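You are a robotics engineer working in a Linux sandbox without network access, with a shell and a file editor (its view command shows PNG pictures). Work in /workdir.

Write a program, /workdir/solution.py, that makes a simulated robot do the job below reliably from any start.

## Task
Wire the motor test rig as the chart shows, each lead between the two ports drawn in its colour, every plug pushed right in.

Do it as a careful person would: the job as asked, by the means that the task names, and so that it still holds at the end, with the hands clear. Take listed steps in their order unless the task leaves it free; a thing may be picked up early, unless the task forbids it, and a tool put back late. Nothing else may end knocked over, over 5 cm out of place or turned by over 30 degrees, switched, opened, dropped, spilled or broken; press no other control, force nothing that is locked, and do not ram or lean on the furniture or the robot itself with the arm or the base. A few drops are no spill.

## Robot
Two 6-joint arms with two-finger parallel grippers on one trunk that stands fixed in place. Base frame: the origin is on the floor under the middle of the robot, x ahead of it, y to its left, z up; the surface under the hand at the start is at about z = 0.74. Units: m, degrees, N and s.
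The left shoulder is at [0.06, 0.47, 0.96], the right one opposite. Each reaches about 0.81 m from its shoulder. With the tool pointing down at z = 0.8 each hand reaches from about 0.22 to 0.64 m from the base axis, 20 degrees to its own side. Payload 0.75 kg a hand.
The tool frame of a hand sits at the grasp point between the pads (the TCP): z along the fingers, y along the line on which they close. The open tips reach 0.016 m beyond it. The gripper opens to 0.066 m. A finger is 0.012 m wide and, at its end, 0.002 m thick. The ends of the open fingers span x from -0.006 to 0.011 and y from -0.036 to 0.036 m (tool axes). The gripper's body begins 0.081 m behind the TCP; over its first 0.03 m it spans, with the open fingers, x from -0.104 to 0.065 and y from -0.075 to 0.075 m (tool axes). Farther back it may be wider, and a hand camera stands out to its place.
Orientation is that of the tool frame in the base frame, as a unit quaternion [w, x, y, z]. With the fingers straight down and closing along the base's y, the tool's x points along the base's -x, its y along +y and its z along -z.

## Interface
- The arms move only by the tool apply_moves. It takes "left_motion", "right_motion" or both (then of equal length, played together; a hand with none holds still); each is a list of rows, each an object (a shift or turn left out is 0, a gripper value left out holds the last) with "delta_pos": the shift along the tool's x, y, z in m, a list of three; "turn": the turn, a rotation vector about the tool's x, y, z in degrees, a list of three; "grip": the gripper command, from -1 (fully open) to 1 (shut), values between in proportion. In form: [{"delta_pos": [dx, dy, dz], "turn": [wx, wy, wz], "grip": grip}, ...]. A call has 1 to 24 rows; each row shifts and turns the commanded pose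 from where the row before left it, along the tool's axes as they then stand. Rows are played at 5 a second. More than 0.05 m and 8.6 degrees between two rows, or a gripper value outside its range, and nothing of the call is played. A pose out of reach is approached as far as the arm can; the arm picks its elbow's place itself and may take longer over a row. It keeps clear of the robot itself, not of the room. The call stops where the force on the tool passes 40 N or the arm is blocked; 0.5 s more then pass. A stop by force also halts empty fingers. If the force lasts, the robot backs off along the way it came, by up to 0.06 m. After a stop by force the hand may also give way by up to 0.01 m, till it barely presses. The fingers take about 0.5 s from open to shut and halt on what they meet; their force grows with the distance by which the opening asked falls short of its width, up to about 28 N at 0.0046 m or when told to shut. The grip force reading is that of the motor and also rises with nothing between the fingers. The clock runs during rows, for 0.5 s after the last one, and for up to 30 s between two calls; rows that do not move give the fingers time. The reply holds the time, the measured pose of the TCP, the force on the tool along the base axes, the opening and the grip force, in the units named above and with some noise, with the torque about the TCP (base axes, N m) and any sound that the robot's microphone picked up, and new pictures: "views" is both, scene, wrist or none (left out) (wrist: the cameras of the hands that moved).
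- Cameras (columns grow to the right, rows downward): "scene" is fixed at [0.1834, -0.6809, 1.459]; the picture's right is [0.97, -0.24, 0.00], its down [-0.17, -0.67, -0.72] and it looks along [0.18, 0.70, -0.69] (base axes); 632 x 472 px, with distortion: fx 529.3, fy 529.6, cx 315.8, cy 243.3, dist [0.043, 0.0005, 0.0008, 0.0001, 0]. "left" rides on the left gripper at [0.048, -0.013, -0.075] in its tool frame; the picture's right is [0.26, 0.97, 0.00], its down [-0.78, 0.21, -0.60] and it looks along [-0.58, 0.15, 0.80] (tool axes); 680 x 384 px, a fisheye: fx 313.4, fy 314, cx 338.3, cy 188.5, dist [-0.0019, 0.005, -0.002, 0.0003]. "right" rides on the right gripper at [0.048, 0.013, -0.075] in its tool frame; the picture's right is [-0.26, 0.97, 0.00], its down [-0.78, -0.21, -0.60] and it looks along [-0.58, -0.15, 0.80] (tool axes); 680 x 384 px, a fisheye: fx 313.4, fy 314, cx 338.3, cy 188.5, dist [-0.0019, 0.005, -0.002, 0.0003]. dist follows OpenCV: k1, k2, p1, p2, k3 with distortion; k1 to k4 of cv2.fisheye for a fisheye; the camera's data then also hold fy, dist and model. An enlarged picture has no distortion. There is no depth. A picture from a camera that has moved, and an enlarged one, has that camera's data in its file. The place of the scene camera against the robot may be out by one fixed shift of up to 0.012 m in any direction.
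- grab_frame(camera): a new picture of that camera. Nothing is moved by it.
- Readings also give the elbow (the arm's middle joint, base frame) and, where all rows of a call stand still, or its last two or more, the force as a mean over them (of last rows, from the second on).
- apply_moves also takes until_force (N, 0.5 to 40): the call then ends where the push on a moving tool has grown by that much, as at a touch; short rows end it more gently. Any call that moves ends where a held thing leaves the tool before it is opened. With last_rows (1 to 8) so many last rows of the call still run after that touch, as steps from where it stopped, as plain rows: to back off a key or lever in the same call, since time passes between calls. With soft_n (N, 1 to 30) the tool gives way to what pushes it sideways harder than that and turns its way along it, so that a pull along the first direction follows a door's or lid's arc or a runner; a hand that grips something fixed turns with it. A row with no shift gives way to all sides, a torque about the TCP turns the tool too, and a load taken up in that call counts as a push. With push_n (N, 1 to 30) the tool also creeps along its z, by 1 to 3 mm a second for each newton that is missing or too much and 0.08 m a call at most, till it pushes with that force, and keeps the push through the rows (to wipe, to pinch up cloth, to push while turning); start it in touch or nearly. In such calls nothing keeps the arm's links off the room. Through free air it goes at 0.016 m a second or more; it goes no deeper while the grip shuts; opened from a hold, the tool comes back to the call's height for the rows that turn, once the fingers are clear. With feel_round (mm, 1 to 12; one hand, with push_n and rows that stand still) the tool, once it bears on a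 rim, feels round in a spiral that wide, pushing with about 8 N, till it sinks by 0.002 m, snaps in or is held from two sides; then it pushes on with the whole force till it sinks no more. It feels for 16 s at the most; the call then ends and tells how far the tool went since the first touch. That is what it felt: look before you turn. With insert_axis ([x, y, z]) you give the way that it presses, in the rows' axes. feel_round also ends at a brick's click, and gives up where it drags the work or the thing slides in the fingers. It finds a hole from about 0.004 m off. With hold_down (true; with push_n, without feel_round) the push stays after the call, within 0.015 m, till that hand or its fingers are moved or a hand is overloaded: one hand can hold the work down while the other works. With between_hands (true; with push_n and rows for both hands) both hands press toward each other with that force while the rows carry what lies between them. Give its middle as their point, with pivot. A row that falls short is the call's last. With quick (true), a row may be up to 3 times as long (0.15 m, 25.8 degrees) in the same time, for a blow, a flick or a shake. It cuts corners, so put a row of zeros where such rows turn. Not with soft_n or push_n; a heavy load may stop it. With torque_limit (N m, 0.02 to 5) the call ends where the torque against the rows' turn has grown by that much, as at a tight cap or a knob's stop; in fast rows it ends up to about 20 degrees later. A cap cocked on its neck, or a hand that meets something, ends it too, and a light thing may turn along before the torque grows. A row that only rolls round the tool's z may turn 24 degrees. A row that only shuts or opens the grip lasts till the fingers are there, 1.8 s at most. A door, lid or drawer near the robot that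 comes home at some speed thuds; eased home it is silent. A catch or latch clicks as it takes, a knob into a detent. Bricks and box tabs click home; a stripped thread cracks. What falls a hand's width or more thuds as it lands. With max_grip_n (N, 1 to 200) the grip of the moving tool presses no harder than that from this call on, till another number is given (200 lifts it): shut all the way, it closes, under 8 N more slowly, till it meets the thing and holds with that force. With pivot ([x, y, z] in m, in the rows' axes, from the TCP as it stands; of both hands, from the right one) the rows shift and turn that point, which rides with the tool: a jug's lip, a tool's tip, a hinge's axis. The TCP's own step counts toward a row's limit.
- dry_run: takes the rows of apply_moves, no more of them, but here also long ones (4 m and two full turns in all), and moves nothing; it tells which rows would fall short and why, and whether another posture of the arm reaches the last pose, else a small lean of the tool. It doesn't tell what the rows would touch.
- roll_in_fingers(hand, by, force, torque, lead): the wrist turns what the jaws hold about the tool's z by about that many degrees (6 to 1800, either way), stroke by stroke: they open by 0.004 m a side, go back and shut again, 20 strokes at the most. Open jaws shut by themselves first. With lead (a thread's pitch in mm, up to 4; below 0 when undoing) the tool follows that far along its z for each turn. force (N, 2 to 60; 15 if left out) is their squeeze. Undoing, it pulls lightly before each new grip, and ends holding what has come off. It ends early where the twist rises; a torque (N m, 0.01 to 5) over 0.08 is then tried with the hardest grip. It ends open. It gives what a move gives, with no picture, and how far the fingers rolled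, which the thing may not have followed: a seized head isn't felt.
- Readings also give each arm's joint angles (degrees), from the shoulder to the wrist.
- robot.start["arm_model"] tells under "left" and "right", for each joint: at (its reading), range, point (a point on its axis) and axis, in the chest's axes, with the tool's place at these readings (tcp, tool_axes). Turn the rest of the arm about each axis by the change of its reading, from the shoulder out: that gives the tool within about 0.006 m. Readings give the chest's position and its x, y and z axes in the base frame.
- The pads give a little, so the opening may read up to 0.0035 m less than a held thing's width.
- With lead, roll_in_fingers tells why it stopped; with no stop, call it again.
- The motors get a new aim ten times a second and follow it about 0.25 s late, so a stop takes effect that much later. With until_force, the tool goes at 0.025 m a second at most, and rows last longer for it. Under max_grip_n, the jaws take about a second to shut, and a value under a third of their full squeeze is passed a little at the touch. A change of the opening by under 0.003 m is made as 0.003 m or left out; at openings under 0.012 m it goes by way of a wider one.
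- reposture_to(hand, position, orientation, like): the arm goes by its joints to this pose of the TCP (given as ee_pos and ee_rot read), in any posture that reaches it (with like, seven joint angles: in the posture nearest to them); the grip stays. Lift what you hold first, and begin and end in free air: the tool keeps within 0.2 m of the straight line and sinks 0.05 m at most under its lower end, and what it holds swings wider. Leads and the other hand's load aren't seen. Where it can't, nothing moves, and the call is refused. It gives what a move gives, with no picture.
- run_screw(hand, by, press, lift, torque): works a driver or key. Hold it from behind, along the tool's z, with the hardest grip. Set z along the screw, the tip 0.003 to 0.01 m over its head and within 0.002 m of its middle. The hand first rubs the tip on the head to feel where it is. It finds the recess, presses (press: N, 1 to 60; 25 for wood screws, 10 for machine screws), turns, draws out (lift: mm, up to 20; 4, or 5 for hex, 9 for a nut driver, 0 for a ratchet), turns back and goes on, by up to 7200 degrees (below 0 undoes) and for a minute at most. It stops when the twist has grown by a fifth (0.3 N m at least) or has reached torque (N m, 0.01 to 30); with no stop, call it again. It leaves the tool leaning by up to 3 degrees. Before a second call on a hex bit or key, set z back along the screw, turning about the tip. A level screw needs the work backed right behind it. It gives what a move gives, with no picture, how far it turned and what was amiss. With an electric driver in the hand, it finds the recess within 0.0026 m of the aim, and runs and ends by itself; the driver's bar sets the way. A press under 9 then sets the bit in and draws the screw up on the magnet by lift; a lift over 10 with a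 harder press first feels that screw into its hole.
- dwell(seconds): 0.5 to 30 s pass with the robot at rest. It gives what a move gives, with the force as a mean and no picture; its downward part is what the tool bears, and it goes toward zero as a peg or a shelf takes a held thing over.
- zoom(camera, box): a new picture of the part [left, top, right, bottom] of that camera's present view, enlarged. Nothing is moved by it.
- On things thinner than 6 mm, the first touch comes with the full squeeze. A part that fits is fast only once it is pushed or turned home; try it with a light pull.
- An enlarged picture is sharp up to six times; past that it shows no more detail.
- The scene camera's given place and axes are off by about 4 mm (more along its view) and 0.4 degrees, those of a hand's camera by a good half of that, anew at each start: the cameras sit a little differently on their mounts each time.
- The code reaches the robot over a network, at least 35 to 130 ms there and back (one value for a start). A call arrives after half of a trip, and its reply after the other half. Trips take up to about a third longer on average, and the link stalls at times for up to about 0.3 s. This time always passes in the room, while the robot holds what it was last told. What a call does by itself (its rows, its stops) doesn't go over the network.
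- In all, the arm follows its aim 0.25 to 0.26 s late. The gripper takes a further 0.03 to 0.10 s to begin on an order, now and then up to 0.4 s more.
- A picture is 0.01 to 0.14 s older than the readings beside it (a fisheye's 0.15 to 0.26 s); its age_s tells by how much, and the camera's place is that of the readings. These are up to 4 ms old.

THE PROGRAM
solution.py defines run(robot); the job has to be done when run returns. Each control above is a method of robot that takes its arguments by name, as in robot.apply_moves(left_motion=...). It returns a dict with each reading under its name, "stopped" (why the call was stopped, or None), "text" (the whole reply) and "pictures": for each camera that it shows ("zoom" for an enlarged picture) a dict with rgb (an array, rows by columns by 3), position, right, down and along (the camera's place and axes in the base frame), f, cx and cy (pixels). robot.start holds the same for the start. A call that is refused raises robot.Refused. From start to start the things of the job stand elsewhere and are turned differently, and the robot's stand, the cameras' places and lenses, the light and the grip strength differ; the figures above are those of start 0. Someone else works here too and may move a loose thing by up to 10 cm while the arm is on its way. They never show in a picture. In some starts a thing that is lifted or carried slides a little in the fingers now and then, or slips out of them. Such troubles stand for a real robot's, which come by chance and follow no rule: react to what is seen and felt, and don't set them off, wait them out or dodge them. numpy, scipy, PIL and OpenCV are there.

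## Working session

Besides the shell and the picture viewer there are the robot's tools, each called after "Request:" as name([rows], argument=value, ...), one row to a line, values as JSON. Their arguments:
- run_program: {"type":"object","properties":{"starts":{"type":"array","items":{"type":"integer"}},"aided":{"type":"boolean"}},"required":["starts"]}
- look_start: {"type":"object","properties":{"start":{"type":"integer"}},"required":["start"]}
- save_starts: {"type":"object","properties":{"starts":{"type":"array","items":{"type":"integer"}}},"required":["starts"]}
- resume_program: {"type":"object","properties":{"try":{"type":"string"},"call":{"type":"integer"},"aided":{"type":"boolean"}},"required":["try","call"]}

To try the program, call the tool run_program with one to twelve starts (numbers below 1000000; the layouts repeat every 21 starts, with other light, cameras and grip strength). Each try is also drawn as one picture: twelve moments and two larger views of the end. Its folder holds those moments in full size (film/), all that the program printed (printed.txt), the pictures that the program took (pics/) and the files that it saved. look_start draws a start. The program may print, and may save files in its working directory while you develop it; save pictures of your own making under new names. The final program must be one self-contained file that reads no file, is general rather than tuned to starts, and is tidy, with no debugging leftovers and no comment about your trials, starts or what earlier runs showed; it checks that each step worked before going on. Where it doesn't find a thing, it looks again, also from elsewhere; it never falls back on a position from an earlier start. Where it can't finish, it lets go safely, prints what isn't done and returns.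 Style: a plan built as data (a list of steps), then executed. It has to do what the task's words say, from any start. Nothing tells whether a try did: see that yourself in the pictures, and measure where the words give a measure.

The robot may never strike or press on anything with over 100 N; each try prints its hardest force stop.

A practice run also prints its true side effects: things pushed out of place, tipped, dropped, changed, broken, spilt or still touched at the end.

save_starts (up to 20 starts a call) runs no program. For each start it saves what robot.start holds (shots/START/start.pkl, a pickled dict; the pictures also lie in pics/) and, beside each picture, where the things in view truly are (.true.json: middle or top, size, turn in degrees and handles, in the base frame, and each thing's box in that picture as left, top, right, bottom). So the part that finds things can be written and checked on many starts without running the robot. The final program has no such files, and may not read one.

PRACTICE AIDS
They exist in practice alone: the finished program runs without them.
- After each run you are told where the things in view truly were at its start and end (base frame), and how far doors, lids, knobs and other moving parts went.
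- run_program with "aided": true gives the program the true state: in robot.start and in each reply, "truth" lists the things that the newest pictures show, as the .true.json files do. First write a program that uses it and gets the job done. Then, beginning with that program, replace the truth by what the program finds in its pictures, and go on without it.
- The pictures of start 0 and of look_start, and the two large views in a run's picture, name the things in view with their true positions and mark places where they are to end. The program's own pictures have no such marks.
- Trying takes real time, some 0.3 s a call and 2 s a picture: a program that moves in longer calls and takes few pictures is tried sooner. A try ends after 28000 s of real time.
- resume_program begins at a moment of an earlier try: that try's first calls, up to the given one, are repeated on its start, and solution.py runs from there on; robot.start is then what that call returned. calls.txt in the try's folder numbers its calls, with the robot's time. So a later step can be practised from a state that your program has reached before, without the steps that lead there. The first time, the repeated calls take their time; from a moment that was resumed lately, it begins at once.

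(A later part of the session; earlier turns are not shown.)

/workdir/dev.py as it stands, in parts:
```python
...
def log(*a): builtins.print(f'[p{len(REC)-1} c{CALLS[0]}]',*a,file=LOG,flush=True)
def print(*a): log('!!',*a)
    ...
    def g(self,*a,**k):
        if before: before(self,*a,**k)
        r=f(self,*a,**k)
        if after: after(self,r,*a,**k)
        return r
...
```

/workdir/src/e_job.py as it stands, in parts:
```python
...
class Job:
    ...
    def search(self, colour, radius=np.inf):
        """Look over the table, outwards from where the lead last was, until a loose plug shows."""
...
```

```bash
cd /workdir; sed -n 420,809p src/e_job.py; cat src/f_plan.py; cat dev.py dev_sleeve.py build.sh
```

```text
        """Take the plug off the table, drawing it out backwards if a cord may lie over its pin."""
        arm, plug = grip.arm, self.approach(grip, colour, plug)
        self.grasp(grip, colour, plug)
        self.taken_at = arm.tool
        way = [shifted(arm.tool, 0.004 * Z)]
        if self.clutter.share(plug, (0.004, 0.042), (0.0095, 0.016)) > 0.07:
            drawn = shifted(way[0], -0.04 * unit(plug[:3, 0] * [1, 1, 0]))
            way += [drawn] if self.effort(arm, drawn) < 2 else []
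        arm.move(*way, over(way[-1], TABLE + 0.055), step=0.01)
        if arm.opening < EMPTY_OPENING:
            raise Setback(f"the {colour} plug has slipped out of the fingers")
        if self.measure_hold(colour, self.look_at_hold(arm)) < LIKELY:
            raise Snag(f"the {colour} plug is not seen clearly in the fingers")

    def release(self, arm):
        """Open the fingers and lift the hand clear."""
        self.hold = None
        clear = shifted(arm.tool, 0.022 * (Z - arm.tool[:3, 2]))
        arm.move(clear, step=0.011, opening=max(WORK_OPENING, arm.opening + 0.004))
        clear = self.with_room(clear, 0.003)
        if distance(clear, arm.tool) > 0.006:
            arm.move(clear)
        arm.grip(FULL_OPENING)

    def lay_down(self, arm, colour, place):
        """Lay the held plug on the table at that pose."""
        self.laid.append(place)
        tool = place @ inverse(levelled(self.hold))
        low = placed(tool, hand_points(WORK_OPENING))[:, 2].min()
        self.set_down(arm, colour, shifted(tool, Z * max(0, TABLE + 0.002 - low)))

    def set_down(self, arm, colour, tool):
        """Let go of the held plug with the tool at that pose, which is reached from above."""
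        plug = tool @ self.hold
        self.travel(arm, shifted(tool, 0.02 * Z), CARRY_HEIGHT)
        arm.move(tool, step=0.006, free=False)
        self.release(arm)
        self.loose[colour].append(plug)

    def clear_place(self, headings, cost_of, but=None):
        """The best place for a plug on the resting map, heeding all leads but one; `cost_of` rates it for the arms."""
        clutter = self.resting_map
        places = [lying(*(clutter.middle + spot[:2]), heading) for spot in grid(X, Y, 0.05, 0.1, 0.0125)
                  for heading in headings]
        costs = [12 * clutter.round_plug(place, but) + 4 * np.linalg.norm(place[:2, 3] - clutter.middle)
                 + abs(heading_of(place)) / 90 + 4 * ramp(place[0, 3] - self.rig.state[0], -0.13, -0.05)
                 + sum(ramp(distance(place, earlier), 0.06, 0.02) for earlier in self.laid) for place in places]
        best_cost, best = np.inf, None
        for i in np.argsort(costs):
            if costs[i] < best_cost:
                cost = costs[i] + cost_of(places[i])
                if cost < best_cost:
                    best_cost, best = cost, places[i]
        if best is None:
            raise Setback("there is no place to lay the plug down")
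        return best

    def map_table(self, arm, y):
        """Make a new resting map, well in front of the rig."""
        middle = np.array([max(self.rig.state[0] - 0.18, 0.325), y])
        view = self.look_down(middle, [arm]) or self.look_down(middle)
        if not view:
            raise Setback("no hand gets a view of the table there")
        self.resting_map = Clutter(view, middle)

    def near_edge(self, place):
        """From 0 to 1, how near a place is to the front edge of the table."""
        return ramp(place[0, 3] - self.rig.state[0], -0.175, -0.235)

    def cramping(self, arm, port, other_port):
        """The cost of beginning a lead at this port if the arm can hardly lay its free end towards the other."""
        here, there = (arm.side * self.rig.port(each)[1, 3] for each in (port, other_port))
        return 4 * ramp(here + LANDING_REACH, 0.1, 0.04) * (there < here)

    def landing_for(self, arm, colour, port, taker_port):
        """A clear place for the free plug of a lead whose other plug this arm takes to the port."""
        here, there = (self.rig.port(each)[1, 3] for each in (port, taker_port))
        side, taker = np.sign(there - here), self.server(taker_port).arm
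        self.map_table(arm, arm.side * max(arm.side * (here + 0.15 * side), 0))

        def cost_of(place):
            apart = side * (place[1, 3] - here)
            return (min(self.effort(taker, Grip(0).pose_on(place)), 3) + 6 * self.near_edge(place)
                    + 3 * ramp(apart, 0.1, 0) + 9 * ramp(apart, 0.21, 0.3)
                    + 9 * ramp(-arm.side * place[1, 3], LANDING_REACH, LANDING_REACH + 0.04))

        return self.clear_place([65 * side], cost_of, but=colour)

    def hanging(self, arm, place, height):
        """A pose of long reach from which the held lead, which leaves its plug backwards, hangs over the place."""
        outwards = max(arm.side * place[1], -LANDING_REACH) - 0.03
        farthest = min(0.41 - 0.04 * ramp(outwards, -0.05, -0.09), self.rig.state[0] - 0.09)
        axes = about(Z, -35 * arm.side) @ leaning(33 + 34 * ramp(outwards, 0.1, -0.08))
        return pose([np.clip(place[0] + 0.03, 0.33, farthest), arm.side * outwards, height], axes)

    def hoist(self, arm, colour, landing, towards):
        """Lift the held lead clear of all others and lay it on top of them, from the landing towards a side."""
        start, end = arm.tool[:2, 3], landing[:2, 3]
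        self.loose[colour], self.last_place[colour] = [], start
        self.travel(arm, self.hanging(arm, start, TABLE + 0.24), TABLE + 0.14)
        arm.move(self.hanging(arm, start, HOIST_HEIGHT), self.hanging(arm, end, HOIST_HEIGHT), step=0.022)
        self.last_place[colour] = end
        arm.move(self.hanging(arm, end, TABLE + 0.34), self.hanging(arm, end + [0, 0.08 * towards], TABLE + 0.22),
                 step=0.018)

    def pass_across(self, grip, colour, plug, taker):
        """Lay the lead out afresh, with this plug at a clear place where the taker can grip it."""
        arm = grip.arm
        self.map_table(arm, 0.15 * arm.side * (taker is arm))

        def cost_of(place):
            swung = lying(*place[:2, 3], -60 * arm.side)  # as its cord may turn it
            return (self.effort(arm, grip.pose_on(place)) / 2 + self.effort(taker, Grip(0).pose_on(place))
                    + min(self.effort(taker, Grip(0).pose_on(swung)), 2.5) / 2 + 2 * self.near_edge(place))

        place = self.clear_place([0], cost_of, but=colour)
        self.pick(grip, colour, plug)
        self.hoist(arm, colour, shifted(place, [0.03, 0.1 * arm.side, 0]), -arm.side)
        self.lay_down(arm, colour, place)
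        self.loose[colour], self.last_place[colour] = [], place[:2, 3]

    def move_over(self, grip, colour, plug, port):
        """Move the free plug of a half-wired lead to a clear place from which it can go to the port."""
        taker, anchor = self.server(port).arm, self.rig.port(sum(self.wiring[colour]) - port)
        y = 0.0 if taker is not grip.arm else taker.side * max(taker.side * self.rig.port(port)[1, 3], 0.05)
        heading = np.clip(heading_of(plug), -75, 75)  # to which its cord will swing it back

        def cost_of(place):
            return (self.effort(grip.arm, grip.pose_on(place)) / 2 + 9 * ramp(distance(place, anchor), 0.28, 0.36)
                    + 2 * min(self.effort(taker, Grip(0).pose_on(lying(*place[:2, 3], heading))), 5))

        self.map_table(grip.arm, y)
        place = self.clear_place((heading, heading / 2), cost_of, but=colour)
        self.pick(grip, colour, plug)
        self.lay_down(grip.arm, colour, place)

    # ---- plugging in

    def tip_in_port(self, arm, colour, port):
        return placed(inverse(self.rig.port(port)) @ arm.tool @ self.hold, pin_tip(colour))

    def check_hold(self, arm, colour, port):
        """The turn about the pin with which to go in, provided the plug sits well enough for that."""
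        cost, roll = self.best_roll(arm, port, self.hold)
        along, height = placed(inverse(levelled(self.hold)), PAD)[::2]
        if cost > 4 * BEARABLE or height > 0.005 or not -0.0115 < along < 0.008:
            raise Setback(f"the {colour} plug sits badly in the fingers")
        return roll

    def look_at_pin(self, arm, colour, port):
        """Measure the held plug and the port's ring in one picture; returns whether the ring showed."""
        view = arm.look(placed(arm.tool @ self.hold, 0.008 * X), 0.036)
        if self.measure_hold(colour, view) <= GLIMPSED:
            raise Snag(f"the {colour} plug is not seen in the fingers")
        return bool(self.rig.observe(arm, view, [port], plug_solids(view.eye, view.tool @ self.hold, colour, 0.003)))

    def line_up(self, arm, colour, port, roll):
        """Bring the pin's tip to just before the middle of the port, by sight."""
        ring_seen = False
        for gap in (0.014, 0.006) + (0.003,) * 5:
            arm.move(self.seat_pose(port, self.hold, roll, pin_size(colour)[0] + gap), step=0.006)
            ring_seen |= self.look_at_pin(arm, colour, port)
            self.check_hold(arm, colour, port)
            miss = np.linalg.norm(self.tip_in_port(arm, colour, port)[1:])
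            if gap < 0.01 and ring_seen and miss < 0.0016 - 0.15 * gap:
                return

    def enter(self, arm, colour, port, roll):
        """Put the pin's tip into the port, feeling round if it meets the rim; returns whether it is in."""
        axes, tip, length = self.rig.frame[:3, :3], placed(self.hold, pin_tip(colour)), pin_size(colour)[0]
        self.doubtful.add(port)
        arm.push([self.seat_pose(port, self.hold, roll, length - 0.008)], tip, 0 * X, 3 * axes[:, 0])
        for radius, force in ((0.002, 6), (0.003, 9), (0.005, 9)):
            if self.tip_in_port(arm, colour, port)[0] < ENTERED:
                middle = self.seat_pose(port, self.hold, roll, length - 0.003)
                circle = [shifted(middle, axes @ about(X, 45 * i) @ Y * radius) for i in range(11)]
                arm.push(circle + [middle], tip, 6 * axes[:, 0], force * axes[:, 0])
        return self.tip_in_port(arm, colour, port)[0] >= ENTERED

    def rock(self, arm, colour, port, roll, before, force):
        """Change the push along the pin (below 0, a pull), rocking the plug a little so that it does not bind."""
        axis, tip = self.rig.frame[:3, 0], placed(self.hold, pin_tip(colour))
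        pivot = self.rig.port(port) @ pose(0.005 * X)
        seat = inverse(pivot) @ self.seat_pose(port, self.hold, roll, 0.002)
        turns = [about(about(X, 45 * i) @ Y, 1.7) for i in range(11)] + [np.eye(3)]
        arm.push([pivot @ pose(axes=turn) @ seat for turn in turns], tip, before * axis, force * axis)

    def ease_off(self, arm, colour, force):
        arm.push([arm.tool], placed(self.hold, pin_tip(colour)), force * self.rig.frame[:3, 0], 0 * X)

    def push_home(self, arm, colour, port, roll):
        """Push until the plug snaps in, then on to its stop, and let go; it is checked by sight afterwards."""
        arm.heard = ""
        try:
            for before, force in zip(PUSHES, PUSHES[1:]):
                self.rock(arm, colour, port, roll, before, force)
                if "snap" in arm.heard:
                    break
            for firmer in LAST_PUSHES if "snap" in arm.heard else ():
                before, force = force, max(force, firmer)
                self.rock(arm, colour, port, roll, before, force)
                if self.tip_in_port(arm, colour, port)[0] > pin_size(colour)[0] - 0.0002:
                    break
            self.ease_off(arm, colour, force)
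        finally:
            self.unsnapped = self.unsnapped - {port} if "snap" in arm.heard else self.unsnapped | {port}
        self.release(arm)

    def push_again(self, grip, colour, port, plug):
        self.grasp(grip, colour, plug)
        self.push_home(grip.arm, colour, port, grip.roll)

    def push_from_behind(self, grip, colour, port, plug):
        """Push on the rear of the plug's body, which needs no friction of the pads."""
        self.hold = self.straddle(replace(grip, style=SLEEVE_STYLE), colour, plug) @ pose(-0.002 * X)
        grip.arm.grip(SLEEVE_OPENING)
        self.push_home(grip.arm, colour, port, grip.roll)

    def plug_in_again(self, grip, colour, port, plug):
        self.unplug(grip, colour, port, plug)
        self.plug_in(grip.arm, colour, port)

    def unplug(self, grip, colour, port, plug):
        self.grasp(grip, colour, plug)
        for before, force in zip(PULLS, PULLS[1:]):
            self.rock(grip.arm, colour, port, grip.roll, before, force)
            if self.tip_in_port(grip.arm, colour, port)[0] < pin_size(colour)[0] - 0.003:
                break
        self.ease_off(grip.arm, colour, force)
        self.draw_back(grip.arm, colour, port)

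    def plug_in(self, arm, colour, port):
        roll = self.check_hold(arm, colour, port)
        self.travel(arm, self.seat_pose(port, self.hold, roll, pin_size(colour)[0] + 0.022), CARRY_HEIGHT)
        for _ in range(2):
            self.line_up(arm, colour, port, roll)
            if self.enter(arm, colour, port, roll):
                return self.push_home(arm, colour, port, roll)
            self.draw_back(arm, colour, port)
        raise Setback(f"the {colour} plug does not go in")

    def draw_back(self, arm, colour, port):
        """Draw the held plug straight back, clear of the port."""
        depth = self.tip_in_port(arm, colour, port)[0]
        arm.move(shifted(arm.tool, -self.rig.frame[:3, 0] * (depth + 0.016)), step=0.004, free=False)
        self.doubtful.discard(port)

    def inspect(self, colour, port):
        """Look at the port from above: the grip for the plug in it and the plug's pose, or None."""
        grip = self.server(port)
        if grip.arm is not self.working:
            cost, roll = self.best_roll(self.working, port, usual_hold(20))
            grip = Grip(cost, self.working, roll=roll) if cost < grip.cost + 0.5 else grip
        self.use(grip.arm)
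        for back in (0.0, 0.02):
            home = self.rig.port(port) @ pose(-X * BODY_HALF_LENGTH)
            tool = shifted(grip.pose_on(home), 0.04 * Z - (0.012 + back) * X)
            if distance(tool, grip.arm.tool) > 0.018 or grip.arm.adrift:
                self.travel(grip.arm, tool, CARRY_HEIGHT)
            view = grip.arm.look(home[:3, 3], 0.05)
            self.rig.observe(grip.arm, view, self.empty_ports() + [port], plug_solids(view.eye, home, colour, 0.003))
            home = self.rig.port(port) @ pose(-X * BODY_HALF_LENGTH)
            spread = (0.003, 0.0015, 0.0007, 0.2, 0.02, 0.02)
            best = max((fit_plug(view, colour, home @ pose(-X * gap, about(X, roll)), spread)
                        for gap in (0, 0.005, 0.01) for roll in (0, 22, -22, 45)), key=lambda fit: fit.score)
            if best.score > 0.45:
                return replace(grip, style=BODY_STYLE), best.pose
        return None

    def make_sure(self, colour, port):
        """A plug is right in if it was heard to snap and is seen to be flush; any other is put right."""
        found = self.inspect(colour, port)
        if not found:
            return self.doubtful.discard(port)
        grip, plug = found
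        gap = -placed(inverse(self.rig.port(port)), plug[:3, 3])[0] - BODY_HALF_LENGTH
        if gap < 0.002 and port not in self.unsnapped:
            self.doubtful.discard(port)
            self.seated.add(port)
            return self.undisturbed.add(port)
        remedy = (self.push_from_behind, self.push_again, self.plug_in_again)[self.remedies[port] % 3]
        self.remedies[port] += 1
        remedy(grip, colour, port, plug)

    def start_afresh(self, colour, port, open_port):
        """The free plug cannot be had: pull the other one out and lay the whole lead out again."""
        self.seated.remove(port)
        self.doubtful.add(port)
        landing = self.landing_for(self.server(port).arm, colour, port, open_port)
        found = self.inspect(colour, port)
        if found:
            grip, plug = found
            self.unplug(grip, colour, port, plug)
            self.lay_out_and_plug_in(grip.arm, colour, port, landing)

    def lay_out_and_plug_in(self, arm, colour, port, landing):
        self.laid.append(landing)
        self.hoist(arm, colour, landing, np.sign(self.rig.port(port)[1, 3] - landing[1, 3]))
        self.plug_in(arm, colour, port)

    def recover(self, colour, setbacks):
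        """After these setbacks in a row, put down what the working hand holds, and lift the hand."""
        arm = self.working
        if self.hold is not None and arm.opening < EMPTY_OPENING:
            self.hold, self.loose[colour], self.last_place[colour] = None, [], arm.tool[:2, 3]
        if self.hold is not None and len(setbacks) < 4:
            port = min(self.wiring[colour], key=lambda port: distance(self.rig.port(port), arm.tool))
            depth, across, up = self.tip_in_port(arm, colour, port)
            if depth > -0.012 and np.hypot(across, up) < 0.02:
                if depth > 0.006 or len(setbacks) > 1:
                    return self.release(arm)
                self.draw_back(arm, colour, port)
            self.put_down(arm, colour, setbacks)
        elif arm.opening < FULL_OPENING - 0.004:
            self.release(arm)

    def put_down(self, arm, colour, setbacks):
        """Lay the held plug at a clear place; if it is caught, where it was taken or else right under the hand."""
        snags = sum(isinstance(setback, Snag) for setback in setbacks)
        plug = arm.tool @ self.hold
        if len(setbacks) > 2 or snags > 1:
            self.lay_down(arm, colour, lying(min(plug[0, 3], self.rig.state[0] - 0.07), plug[1, 3], heading_of(plug)))
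        elif (snags or len(setbacks) > 1) and self.taken_at is not None:
            self.set_down(arm, colour, shifted(self.taken_at, 0.002 * Z))
        else:
            hold, headings = inverse(levelled(self.hold)), np.linspace(0, heading_of(plug), 4)
            self.lay_down(arm, colour, self.clear_place(headings, lambda place: self.effort(arm, place @ hold)))

    def first_end(self, colour):
        """Take a plug of a loose lead into one of its ports, or the lead one stage towards them."""
        ports = self.wiring[colour]
        self.search(colour)
        plugs = sorted(self.loose[colour], key=lambda plug: -plug[1, 3])
        if not plugs:
            raise Setback(f"no loose {colour} plug is seen")
        options = []
        for plug, port in itertools.product(plugs, ports + (None,)):
            grip = self.best_grip(plug, port)
            if grip.cost < (BEARABLE if port is not None else np.inf):
                left_one = plug is plugs[0] if len(plugs) > 1 else None
                suited = left_one == (port == ports[0] if port is not None else grip.arm.side == 1)
                cost = grip.cost + self.best_style(grip, plug)[0] + 0.5 * (not suited)
                cost += 3 + 0.3 * len(self.tried) if port is None else self.cramping(grip.arm, port, sum(ports) - port)
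                options.append((cost, grip, plug, port))
        if not options:
            self.loose[colour] = []
            raise Setback(f"the {colour} plugs lie where they cannot be gripped")
        _, grip, plug, port = min(options, key=lambda option: option[0])
        if port is None:
            return self.pass_across(grip, colour, plug, min(map(self.server, ports), key=lambda each: each.cost).arm)
        landing = self.landing_for(grip.arm, colour, port, sum(ports) - port)
        self.pick(grip, colour, plug)
        self.lay_out_and_plug_in(grip.arm, colour, port, landing)

    def second_end(self, colour, port):
        """Take the free plug of a half-wired lead into the port, or one stage towards it."""
        self.search(colour, 0.2)
        for plug in self.loose[colour]:
            direct, other = self.best_grip(plug, port), self.best_grip(plug)
            if direct.cost < BEARABLE and self.best_style(direct, plug)[0] < 2:
                self.pick(direct, colour, plug)
                return self.plug_in(direct.arm, colour, port)
            if other.cost < 2 * BEARABLE and self.best_style(other, plug)[0] < 2:
                return self.move_over(other, colour, plug, port)
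        self.start_afresh(colour, sum(self.wiring[colour]) - port, port)

    def wire(self, colour):
        """See to it that both plugs of the lead are right in their ports."""
        ports, setbacks = set(self.wiring[colour]), []
        self.doubtful |= ports & self.seated - self.undisturbed
        self.seated -= self.doubtful
        self.tried, self.laid = [], []
        for attempt in range(ATTEMPTS + 4):
            try:
                if setbacks:
                    self.recover(colour, setbacks)
                    setbacks = []
                if ports <= self.seated or attempt >= ATTEMPTS:
                    break
                if ports & self.doubtful:
                    self.make_sure(colour, min(ports & self.doubtful))
                elif ports & self.seated:
                    self.second_end(colour, min(ports - self.seated))
                else:
                    self.first_end(colour)
            except (Setback, self.robot.Refused) as setback:
                print(f"{colour} lead: {setback}")
                setbacks.append(setback)
        if not ports <= self.seated:
            raise Setback(f"the {colour} lead is not wired")
# ---------------------------------------------------------------- the plan

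def lead_order(job):
    """The order of the leads in which the fewest loose plugs come to lie under finished leads."""
    def covers(first, later):
        left, right = (job.rig.port(port)[1, 3] for port in job.wiring[first])
        return sum(ramp(max(plug[1, 3] - left, right - plug[1, 3]), 0.04, 0) for plug in job.loose[later]) ** 2

    cover = {pair: covers(*pair) for pair in itertools.permutations(job.wiring, 2)}
    return min(itertools.permutations(job.wiring),
               key=lambda order: sum(cover[pair] for pair in itertools.combinations(order, 2)))


def execute(robot, step, tries=1):
    """Carry out a step, which is an action and its arguments; returns whether it worked."""
    action, *arguments = step
    for _ in range(tries):
        try:
            action(*arguments)
            return True
        except (Setback, robot.Refused) as setback:
            print(f"{action.__name__}: {setback}")
    return False


def run(robot):
    job = Job(robot)
    left, right = job.arms
    preparation = [(job.find_camera, right), (job.calibrate, right), (job.find_camera, left), (job.calibrate, left),
                   (job.read_chart,), (job.survey,)]
    prepared = all(execute(robot, step, tries=3) for step in preparation)
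    if prepared:
        wiring = [(job.wire, colour) for colour in lead_order(job)]
        checks = [(job.wire, colour) for colour in sorted(job.wiring, key=job.wiring.get)]
        for step in wiring + 3 * checks:
            execute(robot, step)
    for step in [(job.stand_clear, left), (job.stand_clear, right)]:
        execute(robot, step, tries=3)
    undone = [colour for colour in COLOURS if not prepared or not job.seated.issuperset(job.wiring[colour])]
    print(f"Not done: the leads {', '.join(undone)}." if undone else "All leads are wired as the chart shows.")

# ======== development only
import pickle, time, traceback, builtins, sys
np.set_printoptions(precision=4,suppress=True,linewidth=200)
REC=[]; MOVES=[]; LOG=open('log.txt','w'); CALLS=[0]
def log(*a): builtins.print(f'[p{len(REC)-1} c{CALLS[0]}]',*a,file=LOG,flush=True)
def print(*a): log('!!',*a)
def mm(v): return (np.asarray(v)*1000).round(1)
def dg(v): return np.degrees(v).round(1)
def pl(p): return f'{mm(p[:3,3])} {heading_of(p):.0f}'
def wrap(cls,name,before=None,after=None):
    f=getattr(cls,name)
    def g(self,*a,**k):
        if before: before(self,*a,**k)
        r=f(self,*a,**k)
        if after: after(self,r,*a,**k)
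        return r
    setattr(cls,name,g)
def caller(n=3): return [f.name for f in traceback.extract_stack() if f.name not in('g','look','fit_plug','play','<lambda>','caller','observe')][-1]
_look=Arm.look
def look(self,point=None,half_width=None):
    v=_look(self,point,half_width); v.rec=dict(rgb=cv2.imencode('.jpg',v.rgb,[cv2.IMWRITE_JPEG_QUALITY,97,cv2.IMWRITE_JPEG_SAMPLING_FACTOR,cv2.IMWRITE_JPEG_SAMPLING_FACTOR_444])[1],focal=v.focal,middle=v.middle,lens=v.lens,mount=v.mount,opening=v.opening,tool=v.tool,arm=self.name,
        by=caller(),fits=[],rings=[],angles=self.angles,rising=self.rising,call=CALLS[0],point=point); REC.append(v.rec); return v
Arm.look=look
_fit=fit_plug
def fit_plug(view,colour,guess,spread,*a,**k):
    r=_fit(view,colour,guess,spread,*a,**k); view.rec['fits'].append((colour,view.tool,guess,spread,r.pose,r.score,caller())); return r
_obs=Rig.observe
def observe(self,arm,view,*a,**k):
    r=_obs(self,arm,view,*a,**k); view.rec.update(tool=view.tool,rig=self.frame,seen=r,slack=arm.slack); return r
Rig.observe=observe
_ring=measure_ring
def measure_ring(view,centre,axes,*a,**k):
    r=_ring(view,centre,axes,*a,**k); view.rec['rings'].append((view.tool,centre,axes,r)); return r
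_read=Arm.read
def read(self,reply):
    _read(self,reply); self.reply={k:v for k,v in reply.items() if k!='pictures'}; self.force=np.round(reply[self.name+'_contact_force'])
    self.last=reply.get('heard') or ''
    if self.last and self.last!='snap': log('heard',self.last)
Arm.read=read
_play=Arm.play
def play(self,commands,*a,**k):
    q0=self.angles
    try: return _play(self,commands,*a,**k)
    finally: MOVES.append(dict(arm=self.name,q0=q0,q=self.angles,qc=self.solve(self.command,self.angles),rising=self.rising,bias=self.lag_bias.copy(),n=len(commands),reply=self.reply,by=[f.name for f in traceback.extract_stack() if f.name!='g'][-4:-1],tool=self.tool,pic=len(REC),call=CALLS[0]))
Arm.play=play
CUR={}
def where(j):
    a=j.working; p=inverse(j.rig.port(CUR['port']))@a.tool@j.hold; return f"tip {mm(placed(p,pin_tip(CUR['colour'])))} rot {dg(rotation_vector(p[:3,:3]))} F {a.force} {a.last}"
def hs(h): return f'{mm(h[:3,3])} {dg(rotation_vector(h[:3,:3]@leaning(0).T))}'
wrap(Job,'calibrate',after=lambda j,r,a:log('cal',a.name,dg(a.error[:6]),mm(a.error[6:]),j.rig.state[:3]))
wrap(Job,'read_chart',after=lambda j,r:log('chart',j.wiring))
wrap(Job,'survey',after=lambda j,r:[log(c,*[pl(p)+';' for p in j.loose[c]]) for c in COLOURS])
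wrap(Job,'wire',before=lambda j,c:(CUR.update(job=j,colour=c),log('=== wire',c)))
wrap(Job,'search',after=lambda j,r,c,*a:log('found',*[pl(p)+';' for p in j.loose[c]]))
wrap(Job,'pick',before=lambda j,g,c,p:log('pick',g.arm.name,g.pitch,g.roll,round(g.cost,1),pl(p)),after=lambda j,r,g,c,p:log(' hold',hs(j.hold),g.arm.opening,'%.2f'%max(f[5] for f in REC[-1]['fits'])))
wrap(Job,'straddle',before=lambda j,g,c,p:log(" style",STYLES.index(g.style)) if g.style in STYLES[1:] else 0)
wrap(Job,'inspect',after=lambda j,r,c,p:log(' inspect',r and mm(placed(inverse(j.rig.port(p)),r[1][:3,3])+X*.014),'%.2f'%max(f[5] for f in REC[-1]['fits']),'port',p,REC[-1]['seen']))
wrap(Job,'pass_across',before=lambda j,*a:log('pass_across'))
wrap(Job,'move_over',before=lambda j,*a:log('move_over'))
wrap(Job,'start_afresh',before=lambda j,*a:log('start_afresh'))
wrap(Job,'push_from_behind',before=lambda j,*a:log('behind'))
wrap(Job,'hoist',before=lambda j,a,c,l,g:log('hoist',a.name,pl(l),g,0))
wrap(Job,'plug_in',before=lambda j,a,c,p:(CUR.update(port=p),log('plug_in',p)))
wrap(Job,'rock',before=lambda j,a,c,p,*r:CUR.update(port=p))
wrap(Job,'push_home',after=lambda j,r,a,c,p,*k:p in j.unsnapped and log('silent'))
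wrap(Job,'lay_down',before=lambda j,a,c,p:log('lay_down',pl(p)))
wrap(Job,'line_up',after=lambda j,r,*a:log(' lined',where(j),hs(j.hold),'%.2f'%max(f[5] for f in REC[-1]['fits']),REC[-1]['seen']))
wrap(Arm,'push',after=lambda a,r,t,p,f0,f1,**k:log('  push %.0f'%np.linalg.norm(f1),where(CUR['job'])))
class Cap(Exception): pass
class Counting:
    def __init__(s,r): s.r=r; s.start=r.start; s.Refused=r.Refused
    def __getattr__(s,n):
        def f(**k):
            CALLS[0]+=1
            if CALLS[0]>1100: raise Cap()
            return getattr(s.r,n)(**k)
        return f
_run=run
def run(robot):
    try: _run(Counting(robot))
    except Exception: log(traceback.format_exc()); builtins.print('CRASH')
    finally:
        j=CUR.get('job'); builtins.print('seated',j and sorted(j.seated)); log('seated',j and len(j.seated)); cv2.imwrite('end.png',robot.zoom(camera='scene',box=[120,80,600,440])['pictures']['zoom']['rgb'][:,:,::-1])
        pickle.dump((robot.start,REC,MOVES),open('rec.pkl','wb')); log('end',MOVES[-1]['reply']['time'])

_ph=Job.push_home
def ph(self,arm,colour,port,roll):
    global PUSHES
    keep=PUSHES
    if not self.remedies[port]: PUSHES=(3,7)
    log('opening',arm.opening)
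    if arm.opening<.0095 and len(REC)<70: arm.look(placed(arm.tool,self.hold[:3,3]),.04)
    try: return _ph(self,arm,colour,port,roll)
    finally: PUSHES=keep
Job.push_home=ph
_lo=lead_order
def lead_order(job): return _lo(job)
#!/bin/bash
cd /workdir; cat src/[a-f]_*.py "$@" > solution.py; python3 -m py_compile solution.py && wc -l solution.py
```

```bash
cd /workdir; ls; ls -d *023* runs/* 2>/dev/null | tail; cat summ.py seg.py ends.py rec.py ed.py
```

```text
__pycache__
ba.py
ba2.py
build.sh
dev.py
dev_sleeve.py
e1.py
e18.py
e19.py
e2.py
e20.py
e21.py
e22.py
e3.py
e4.py
e5.py
ed.py
ends.py
exp.py
feat.pkl
feat2.pkl
fing.py
gs.py
inj.py
kin.py
land.py
lib0.py
lib1.py
ls2.py
mm.py
mont.py
o1
o2
off.py
pics
plot.py
rec.py
rig0.py
runs
seg.py
shots
snapstat.py
solution.py
src
src_012
src_015
src_016
src_017
src_020
src_021
start0
summ.py
t.out
t.py
t1.py
t2.py
t3.py
t4.py
t5.py
tcl.py
tcl2.py
tco.py
tco2.out
tco2.py
tov.py
truth.py
v
vis0.py
vis1.py
vis2.py
runs/021_start66
runs/021_start67
runs/021_start68
runs/021_start69
runs/021_start70
runs/021_start71
runs/022_start48
runs/022_start55
runs/023_start48
runs/023_start55
import sys,re,glob
SHORT=[('has moved','mv'),('not where it was seen','gone'),('not between','nbtw'),('closed to (\\S+)','cl\\1'),('not seen in the fingers','nsif'),('sits badly','bad'),('does not go in','NOIN'),('not go right in','NOHOME'),('limit at (\\d+)','F\\1'),('left the tool','SLIP'),('lies over','OVER'),('slipped out','SLIP0'),('cannot reach','reach'),('out of reach','oor'),('no loose','NOLOOSE'),('cannot be gripped','NOGRIP'),('no place','NOPLACE'),('not wired','FAILED'),('be lined','NOLINE'),('blocked','BLOCK')]
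for f in sorted(glob.glob(f'runs/{sys.argv[1]}*/log.txt')):
    seated=end='?';out=[];cur=None;segs=[]
    for l in open(f):
        m=re.match(r'\[p(-?\d+) c(\d+)\] (.*)',l)
        if not m: segs.append(['',l.strip()]); continue
        p,c,t=m.groups()
        if t.startswith('seated'): seated=t
        if t.startswith('=== wire'): cur=[t.split()[2][:3]+':']; segs.append(cur); continue
        if t.startswith('end'): end=f'{t} s, {p} pics, {c} calls'
        if cur is None:
            if t.startswith('!!') or 'Trace' in t: segs.append(['',t])
            continue
        if t.startswith('!!'):
            for a,b in SHORT:
                k=re.search(a,t)
                if k: cur.append(k.expand(b)+('' if b=='mv' else '@'+p)); break
            else: cur.append(t+'@'+p)
        elif t in('pass_across','move_over','start_afresh','silent','behind'): cur.append({'p':'P','m':'M'}.get(t[0],t[-6:].upper())+'@'+p)
        elif t.startswith(' hold') and float(t.split()[-2])>.0125: cur.append('EDGE%s@%s'%(t.split()[-1],p))
        elif t.startswith(' style'): cur.append('s'+t[-1])
        elif t.startswith('heard'): cur.append(t[6:]+'@'+p)
        elif t.startswith(' inspect'):
            v=re.findall(r'-?\d+\.\d*',t)
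            if 'None' in t: cur.append('iNone@'+p)
            elif float(v[0])<-2: cur.append('iOUT%s@%s'%(v[0],p))
        elif t.startswith('  push') and 'snap' in t: cur.append('*'+t.split()[1])
    print(f.split('/')[1],end,seated)
    def comp(s):
        o=[]
        for w in s:
            if o and o[-1][0].split('@')[0]==w.split('@')[0]: o[-1][1]+=1
            else: o.append([w,1])
        return ' '.join(w+(f'x{n}' if n>1 else '') for w,n in o)
    print('   '+' | '.join(comp(s)[:int(sys.argv[2]) if len(sys.argv)>2 else 200] for s in segs if len(s)>1))
import sys,re
run,a,b=sys.argv[1],int(sys.argv[2]),int(sys.argv[3])
for l in open(f'runs/{run}/log.txt'):
    m=re.match(r'\[p(-?\d+)',l)
    if m and a<=int(m[1])<=b and (len(sys.argv)>4 or not('  push' in l or 'lined' in l)): print(l.rstrip()[:150])
import sys,glob,cv2
from plot import grid as G
ims=[]
for f in sorted(glob.glob(f'runs/{sys.argv[1]}*/end.png')):
    im=cv2.imread(f); im=cv2.resize(im,(600,450),interpolation=cv2.INTER_AREA); cv2.putText(im,f.split('/')[1],(5,20),0,.6,(0,255,255),2); ims.append(im)
G(ims,3,'v/a.png')
from off import *
from plot import grid as G, panel
def load(run):
    f=glob.glob(f'/workdir/runs/{run}*/rec.pkl')[0]; return pickle.load(open(f,'rb'))
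def view_of(r):
    p=dict(rgb=cv2.imdecode(r['rgb'],1),f=r['focal'][0],fy=r['focal'][1],cx=r['middle'][0],cy=r['middle'][1])
    if r['lens'] is not None: p.update(model='fisheye',dist=r['lens'])
    v=View(p,r['tool'],r['mount'],r['opening']); v.rec=r; return v
def dots(im,v,pts,col,rad=14):
    for u in v.project(pts): cv2.circle(im,tuple(np.clip(np.round(u*16),-1e5,1e5).astype(int).tolist()),rad,col,-1,cv2.LINE_AA,4)
def overlay(r,i=None,gamma=.75,marks=True):
    v=view_of(r); im=((v.rgb[:,:,::-1]/255.)**gamma*255).astype(np.uint8); txt=[]
    for colour,tool,guess,spread,p,score,by in r['fits'] if marks else []:
        if score<.55 and by=='find_plugs': continue
        v.set_tool(tool); dots(im,v,next(plug_outline(v,p,colour,.0015)),(255,0,255),20); txt.append((v.project(p[:3,3]),'%s%.2f'%(colour[0],score)))
    for tool,c,axes,res in r['rings'] if marks else []:
        v.set_tool(tool); t=np.linspace(0,6.28,24); circ=(np.outer(np.cos(t),axes[:,1])+np.outer(np.sin(t),axes[:,2]))*.008
        dots(im,v,(res[0] if res else c)+circ,(0,255,0) if res else (0,0,255),20)
    im=im[::-1,::-1].copy()
    for u,s in txt: u=np.array(im.shape[1::-1])-u; cv2.putText(im,s,(int(u[0])-30,int(u[1])),0,.9,(0,255,255),2)
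    cv2.putText(im,f"{i} {r['arm'][0]} {r['by']}",(5,30),0,1.1,(0,255,255),2)
    return im
def show(run,idx,cols=4,scale=.5,marks=True,out='v/a.png'):
    st,R,M=load(run); G([cv2.resize(overlay(R[i],i,marks=marks),None,fx=scale,fy=scale,interpolation=cv2.INTER_AREA) for i in idx if i<len(R)],cols,out)
if __name__=='__main__':
    idx=[j for a in sys.argv[4].split(',') for j in (range(int(a.split(':')[0]),int(a.split(':')[1])+1) if ':' in a else [int(a)])]
    show(sys.argv[1],idx,int(sys.argv[2]),float(sys.argv[3]),len(sys.argv)<6)
A,B,C,D,E,F=['/workdir/src/'+x for x in('a_base.py','b_view.py','c_arm.py','d_chart.py','e_job.py','f_plan.py')]
def sub(f,a,b,n=1):
    s=open(f).read(); assert s.count(a)==n,(f,a,s.count(a)); open(f,'w').write(s.replace(a,b))
def between(f,a,b,new):
    s=open(f).read(); i=s.index(a); k=s.index(b,i+1); open(f,'w').write(s[:i]+new+s[k:])
```

```bash
cd /workdir; python3 seg.py 023_start55 20 75 v | cut -c1-140
```

```text
[p20 c49] red [418.5 418.9 745.2] -10; [427.9 471.4 744.6] -9;
[p20 c49] black [363.6 104.9 745.6] -24; [385.7 155.1 744.6] -22;
[p20 c49] white [397.1 -85.9 745.7] -30; [424.8 -39.6 745.8] -30;
[p20 c49] yellow [401.1 280.6 745.3] 5; [401.6 226.6 745.1] 4;
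[p20 c49] green [429.1  39.8 744.8] 5; [425.6  92.8 744.7] 6;
[p20 c49] blue [ 389.4 -210.3  745. ] -12; [ 401.3 -158.1  744.7] -13;
[p20 c49] === wire white
[p21 c51] found [424.3 -39.5 745.9] -30; [396.6 -86.2 745.7] -31;
[p22 c54] pick left 25 0 0.4 [424.3 -39.5 745.9] -30
[p25 c64]  hold [ 1.4  0.2 13.3] [-0.1 23.8 -0.8] 0.0111 0.84
[p25 c64] hoist left [312.5  56.8 746. ] -65 1.0 0
[p25 c67] plug_in 2
[p29 c76]  lined tip [-3.7 -0.9  0. ] rot [ 0.3 -0.1  0.1] F [-6.  5.  2.]  [ 1.4  0.2 13.4] [-0.  23.7 -0.2] 0.84 [2]
[p29 c77]   push 3 tip [ 4.9  0.2 -0.8] rot [0.  0.3 0.1] F [-12.   4.   1.]
[p29 c77] opening 0.0109
[p29 c78]   push 7 tip [12.2  0.4 -0.6] rot [-0.1  0.2 -0.1] F [ 0. -6. -6.]
[p29 c79]   push 0 tip [12.1  0.5 -0.2] rot [-0.5  0.1 -0.1] F [ 3. -3. -4.]
[p29 c81] silent
[p30 c82]  inspect [-1.9  0.3 -0.2] 0.75 port 2 [2]
[p30 c82] behind
[p31 c88] opening 0.0061
[p32 c90]   push 13 tip [14.7 -1.3  4.3] rot [-0.6 -0.5  0.6] F [-7. -5. -1.] snap
[p32 c91]   push 18 tip [14.8 -1.9  7.5] rot [-0.5 -0.5  0.3] F [-12.  -5.  -3.]
[p32 c92]   push 0 tip [14.2 -1.2  7.7] rot [-0.8 -0.4  0.7] F [ 2. -2. -2.]
[p33 c95]  inspect [ 0.2  0.  -0.2] 0.74 port 2 [2]
[p34 c97] found [274.6  88.4 746.4] -87;
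[p34 c97] pick left 20 0 0.1 [274.6  88.4 746.4] -87
[p35 c99]  style 5
[p37 c106]  hold [ 9.7  0.3 12.8] [ 0.4 19.6  0.1] 0.0109 0.89
[p37 c106] plug_in 5
[p40 c113]  lined tip [-3.1 -0.4  0.2] rot [-0.2 -0.2  0.4] F [-7.  7.  1.]  [ 9.9  0.2 12.4] [ 0.1 20.   0.3] 0.87 [5]
[p40 c114]   push 3 tip [ 0.6 -3.6  0.1] rot [0.1 0.8 0.1] F [-20.  12.   4.]
[p40 c115]   push 6 tip [ 1.6 -0.2 -0.1] rot [-0.   0.   0.1] F [-12.   6.   0.]
[p40 c116]   push 9 tip [7.6 0.4 0.6] rot [-0.2 -0.3 -0. ] F [-3. -3. -1.]
[p40 c116] opening 0.0111
[p40 c117]   push 7 tip [ 9.2 -0.1 -0.1] rot [-0.2  0.4  0.7] F [-4. -8. -2.]
[p40 c118]   push 0 tip [9.1 0.4 0.2] rot [-0.3  0.4  0.8] F [ 6. -8. -5.]
[p40 c120] silent
[p41 c121]  inspect [-6.1  0.4 -0.4] 0.71 port 5 [3, 4, 6, 5]
[p41 c121] behind
[p42 c127] opening 0.0058
[p43 c129]   push 13 tip [31.4 10.5 14.8] rot [-0.8 -1.7  1. ] F [ 8. -8. -2.] snap
[p43 c130]   push 18 tip [38.6 13.1 21.6] rot [-1.  -2.4  1.6] F [ 6. -7. -2.]
[p43 c131]   push 0 tip [40.  14.7 22.4] rot [-1.  -2.4  1.7] F [ 4. -3. -3.]
[p44 c135]  inspect [-0.4  0.5 -0.2] 0.71 port 5 [3, 4, 6, 5]
[p44 c135] === wire blue
[p45 c138] found [ 389.6 -210.5  744.3] -13; [ 400.7 -156.7  744.7] -12;
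[p46 c140] pick right 25 0 -0.4 [ 389.6 -210.5  744.3] -13
[p49 c149]  hold [ 1.5 -0.2 14.4] [ 0.1 25.2  0.4] 0.0109 0.83
[p49 c149] hoist right [312.5  -6.7 746. ] 65 -1.0 0
[p49 c152] plug_in 11
[p52 c159]  lined tip [-2.   0.1  0.3] rot [ 0.  -0.3 -0.1] F [-6. -5.  1.]  [ 2.  -0.1 14.2] [ 0.  21.4  0.2] 0.81 [11]
[p52 c160]   push 3 tip [ 6.  -0.4 -1.4] rot [-0.2  0.4  0.4] F [-11.  -4.  -1.]
[p52 c160] opening 0.0109
[p52 c161]   push 7 tip [13.  -0.3 -0.7] rot [-0.1  0.1  0.3] F [-11.  -3.  -2.]
[p52 c162]   push 0 tip [12.6 -0.1 -0.8] rot [-0.2  0.1  0.3] F [-4. -3.  1.]
[p52 c164] silent
[p53 c165]  inspect [-4.3  0.1 -1.1] 0.73 port 11 [10, 11]
[p53 c165] behind
[p54 c170] opening 0.007
[p55 c172]   push 13 tip [17.2  0.2  3.7] rot [ 6.5 -0.3 -0.4] F [-11.  -2.   0.] snap
[p55 c173]   push 18 tip [18.  -0.1  8. ] rot [ 6.8 -0.5 -1. ] F [-18.  -2.   0.]
[p55 c174]   push 0 tip [16.8  1.6  7.9] rot [ 6.7 -0.2 -1. ] F [-6. -5.  3.]
[p56 c177]  inspect [ 0.5  0.3 -0.2] 0.73 port 11 [10]
[p57 c180] found [339.7 -43.  744.1] 56;
[p57 c180] pick right 20 0 0.5 [339.7 -43.  744.1] 56
[p60 c190]  hold [ 0.7 -0.1 14.4] [ 0.1 20.3  0.2] 0.0109 0.83
[p60 c190] plug_in 7
[p63 c197]  lined tip [-2.8 -0.3  0.3] rot [12.1 -0.4  0. ] F [-7. -9.  1.]  [ 0.7 -0.1 14.1] [-0.  20.4  0. ] 0.79 [7]
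[p63 c198]   push 3 tip [ 5.7 -0.1 -1.4] rot [11.6  0.5  0.2] F [-7. -3.  2.]
[p63 c198] opening 0.0109
[p63 c199]   push 7 tip [12.7 -0.4 -0.5] rot [12.1  0.7  0.1] F [-9. -1. -0.]
[p63 c200]   push 0 tip [12.4 -0.2 -0.4] rot [12.1  0.7  0.1] F [-3. -5.  1.]
[p63 c202] silent
[p64 c203]  inspect [-4.1  0.1 -0.7] 0.76 port 7 [6, 8, 7]
[p64 c203] behind
[p65 c208] opening 0.006
[p66 c210]   push 13 tip [13.5 -2.8 -0.7] rot [12.1  0.5 -0.2] F [-17.  -7.   0.]
[p66 c211]   push 16 tip [17.6 -2.3  2.3] rot [12.5  0.1 -0.3] F [-20.  -8.   1.] snap
[p66 c212]   push 18 tip [17.8 -4.2  4.5] rot [12.3  0.1 -0.6] F [-18.  -4.   1.]
[p66 c213]   push 0 tip [16.6 -4.1  4.2] rot [12.2  0.2 -0.8] F [-6. -8.  1.]
[p67 c217]  inspect [ 0.8 -0.  -0.6] 0.71 port 7 [6, 8, 7]
[p67 c217] === wire green
[p68 c220] found [428.6  44.5 744.3] 1;
[p69 c223] pick right 25 8 1.1 [428.6  44.5 744.3] 1
[p72 c233]  hold [ 3.9 -0.4 16.7] [ 0.7 27.4  0.2] 0.0111 0.71
[p72 c233] hoist right [325.   12.5 746. ] 65 -1.0 0
[p72 c236] plug_in 10
[p74 c241]  lined tip [-6.5 -0.1 -0.3] rot [-0.7  0.1  0.3] F [-5. -5.  2.]  [ 3.9 -0.3 16.6] [ 0.6 27.6  0.3] 0.80 [10]
[p74 c242]   push 3 tip [ 5.7 -0.7 -2.1] rot [-0.6  0.4 -0. ] F [-9. -3.  0.]
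[p74 c242] opening 0.0111
[p74 c243]   push 7 tip [14.2 -0.6 -0.9] rot [-0.4 -0.1  0.3] F [-10.  -4.  -2.]
[p74 c244]   push 0 tip [14.3 -0.6 -1.1] rot [-0.6  0.1  0.1] F [-11.  -7.   4.]
[p74 c246] silent
[p75 c247]  inspect [-4.1  0.3 -0.8] 0.70 port 10 [9, 10]
[p75 c247] behind
```

```bash
cd /workdir; python3 summ.py 021 300; python3 summ.py 020 300 | grep -o "iOUT[^ ]*\|SILENT[^ ]*" | wc -l
```

```text
021_start49 end 965.5 s, 165 pics, 560 calls seated 12
   bla: *16 *13 | whi: P@37x2 s5 P@47 *16 *13 | gre: *16 *13 | yel: cl12.8@88 SLIP@93 *13 s2 *16 | red: thud@117 SLIP@117 *13 *16 | blu: *16 s5 bad@146 *13 | gre: !! All leads are wired as the chart shows.@165
021_start55 end 1143.0 s, 174 pics, 602 calls seated 12
   whi: *13 s2 bad@32 mvx8 *16 | blu: *19 *16 | gre: *25 *16 | yel: *25 s1 SILENT@116 iOUT-5.6@117 *16 | bla: *16 SLIP@136 iOUT-4.8@137 SILENT@138 iOUT-2.7@139 SILENT@143 iOUT-4.8@144 *16 | red: *16x2 | gre: !! All leads are wired as the chart shows.@174
021_start60 end 769.3 s, 141 pics, 461 calls seated 12
   bla: *13 *16 | whi: *13x2 | blu: *16 *13 | gre: *16x2 | yel: P@89 bad@98 *16x2 | red: *16x2 | gre: !! All leads are wired as the chart shows.@141
021_start63 end 860.4 s, 158 pics, 514 calls seated 12
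   bla: *13x2 | whi: s1 *19 *13 | gre: *16x2 | yel: P@77 *16x2 | red: *13x2 | blu: *22 AFRESH@133 pop@136 *16x2 | gre: !! All leads are wired as the chart shows.@158
021_start64 end 817.1 s, 150 pics, 485 calls seated 12
   bla: *16 *13 | whi: *13x2 | gre: *16 *13 | yel: s5 *13 s2 *22 | red: *16x2 | blu: *16 M@123 s1 M@128 s1 *13 | gre: !! All leads are wired as the chart shows.@150
021_start65 end 732.1 s, 137 pics, 443 calls seated 12
   bla: *16 *13 | whi: s1 *16 *13 | gre: *13 *16 | yel: P@70 s5 s1 EDGE0.83@80 *16 s3 *16 | red: *13x2 | blu: *16x2 | gre: !! All leads are wired as the chart shows.@137
021_start66 end 933.6 s, 157 pics, 535 calls seated 12
   bla: *19 *16 | whi: P@37 *22 s2 bad@54 *16 | gre: *13 *16 | yel: *13 s2 bad@91 s2 *16 | red: *16 AFRESH@110 pop@113 *16x2 | blu: *16 *22 | gre: !! All leads are wired as the chart shows.@157
021_start67 end 1046.5 s, 180 pics, 594 calls seated 12
   bla: *19x2 | whi: *13 M@47 AFRESH@60 pop@63 *13 s1 *16 | gre: *13 *16 | yel: P@97 *13x2 | red: *16 OVER@134 AFRESH@135 pop@138 *25 s1 *13 | blu: *16 s1 *16 | gre: !! All leads are wired as the chart shows.@180
021_start68 end 960.7 s, 161 pics, 537 calls seated 12
   gre: *16 *13 | yel: *13 M@46 s1 M@51 *16 | bla: *16x2 | red: *16x2 | whi: P@96 s1 *13 gone@117 AFRESH@118 pop@121 *16x2 | blu: *16 *13 | gre: !! All leads are wired as the chart shows.@161
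021_start69 end 739.5 s, 135 pics, 441 calls seated 12
   yel: P@21 *13 s1 *16 | bla: *13 *16 | red: *13 *16 | whi: *13 s2 *13 | gre: s2 *16 s4 *16 | blu: *16x2 | gre: !! All leads are wired as the chart shows.@135
021_start70 end 1037.6 s, 160 pics, 557 calls seated 12
   bla: *16x2 | whi: P@37x2 s4 P@47x4 *13x2 | gre: *13x2 | yel: *13 s2 *16 | red: *16x2 | blu: *16 s5 cl0.0@141 *13 | gre: !! All leads are wired as the chart shows.@160
021_start71 end 1150.5 s, 196 pics, 664 calls seated 12
   bla: *16 *13 | whi: P@37 *13x2 | gre: *13 *16 | yel: *13 AFRESH@92 pop@95 *13 s3 *16 | red: *13x2 | blu: *16 AFRESH@131 pop@134 *19 s4 OVER@142 AFRESH@143 pop@146 *16 s4 OVER@156 AFRESH@161 pop@164 *16 AFRESH@170 pop@173 *16 *13 | gre: !! All leads are wired as the chart shows.@196
26
```

```bash
cd /workdir; cat > pushstat.py <<'EOF'
import sys,re,glob,numpy as np,collections
rows=collections.defaultdict(list)
for f in sorted(glob.glob(f'runs/{sys.argv[1]}*/log.txt')):
    behind=False
    for l in open(f):
        if 'behind' in l: behind=True
        if 'plug_in' in l or 'inspect' in l: behind=False
        m=re.search(r'push (\d+) tip \[(.*?)\] rot \[(.*?)\] F \[(.*?)\]',l)
        if m: rows[(behind,int(m[1]))].append([float(x) for g in m.groups()[1:] for x in g.split()])
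np.set_printoptions(precision=1,suppress=True,linewidth=200)
for k in sorted(rows):
    a=np.array(rows[k]); print(k,len(a),'tip',np.median(a[:,:3],0),'sd',a[:,:3].std(0),'max',a[:,:3].max(0),'F',np.median(a[:,6:],0))
EOF
python3 pushstat.py 021; echo; python3 pushstat.py 023
```

```text
(False, 0) 168 tip [17.   0.2  1.2] sd [1.9 0.5 1.5] max [22.   2.2  7. ] F [-1. -4. -2.]
(False, 3) 155 tip [ 6.1  0.1 -0.8] sd [0.9 0.5 0.4] max [9.5 3.  0.2] F [-13.   2.   1.]
(False, 6) 3 tip [ 4.9  0.2 -0.2] sd [1.2 0.4 0.7] max [5.4 0.9 1.1] F [-4.  4.  0.]
(False, 7) 11 tip [14.5  0.4 -0.9] sd [1.5 0.4 1.3] max [15.9  1.3  1.4] F [ 5. -3.  3.]
(False, 9) 1 tip [7.5 0.7 0.9] sd [0. 0. 0.] max [7.5 0.7 0.9] F [-4.  2. -5.]
(False, 10) 9 tip [13.4  0.5 -1.2] sd [0.6 0.5 0.6] max [14.3  1.2 -0. ] F [ 2. -5.  7.]
(False, 13) 166 tip [14.   0.2 -0.2] sd [1.6 0.5 0.8] max [17.6  1.6  2.2] F [-4. -6. -6.]
(False, 16) 146 tip [16.4  0.2  0.3] sd [1.7 0.5 1.1] max [18.7  2.   6.6] F [-7.5 -3.  -8. ]
(False, 18) 141 tip [17.   0.3  1.2] sd [1.1 0.5 1. ] max [19.   1.6  7.2] F [-6. -4. -8.]
(False, 19) 23 tip [16.5  0.1  1.3] sd [1.6 0.6 0.9] max [19.1  1.3  3.1] F [-7. -5. -9.]
(False, 22) 15 tip [17.5  0.   1.7] sd [1.3 0.8 1.3] max [19.7  1.6  4.8] F [-10.   0. -11.]
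(False, 25) 9 tip [19.4  0.1  3.7] sd [2.1 0.9 0.9] max [22.4  1.1  4.3] F [ -6.  -8. -12.]

(False, 0) 26 tip [12.4  0.2 -0.8] sd [1.5 0.5 0.5] max [16.7  1.6  0.2] F [ 1.  -5.5 -1. ]
(False, 3) 25 tip [ 5.8 -0.1 -1.1] sd [1.2 0.8 0.5] max [7.1 1.  0.1] F [-12.   0.   1.]
(False, 6) 1 tip [ 1.6 -0.2 -0.1] sd [0. 0. 0.] max [ 1.6 -0.2 -0.1] F [-12.   6.   0.]
(False, 7) 25 tip [12.5  0.  -0.9] sd [1.1 0.5 0.5] max [14.2  1.2 -0.1] F [-6. -6. -2.]
(False, 9) 1 tip [7.6 0.4 0.6] sd [0. 0. 0.] max [7.6 0.4 0.6] F [-3. -3. -1.]
(False, 10) 1 tip [ 9.7  0.4 -1.4] sd [0. 0. 0.] max [ 9.7  0.4 -1.4] F [ 8. -2.  5.]
(False, 13) 1 tip [16.3 -0.4 -0.3] sd [0. 0. 0.] max [16.3 -0.4 -0.3] F [ -3. -11.  -4.]
(False, 18) 1 tip [16.5 -0.2  0.1] sd [0. 0. 0.] max [16.5 -0.2  0.1] F [ -4. -16.  -9.]
(True, 0) 24 tip [37.8 -0.8 22.2] sd [ 9.1 11.6  7.9] max [44.9 21.4 32.6] F [ 0.5 -2.   0.5]
(True, 13) 24 tip [22.6 -1.1 10.1] sd [7.5 6.3 5.4] max [35.3 12.  16. ] F [-5.  -6.5 -0.5]
(True, 16) 1 tip [17.6 -2.3  2.3] sd [0. 0. 0.] max [17.6 -2.3  2.3] F [-20.  -8.   1.]
(True, 18) 24 tip [34.7 -1.4 20.5] sd [ 8.4 11.3  5.7] max [43.3 19.2 22.5] F [-2.5 -5.  -1. ]
```

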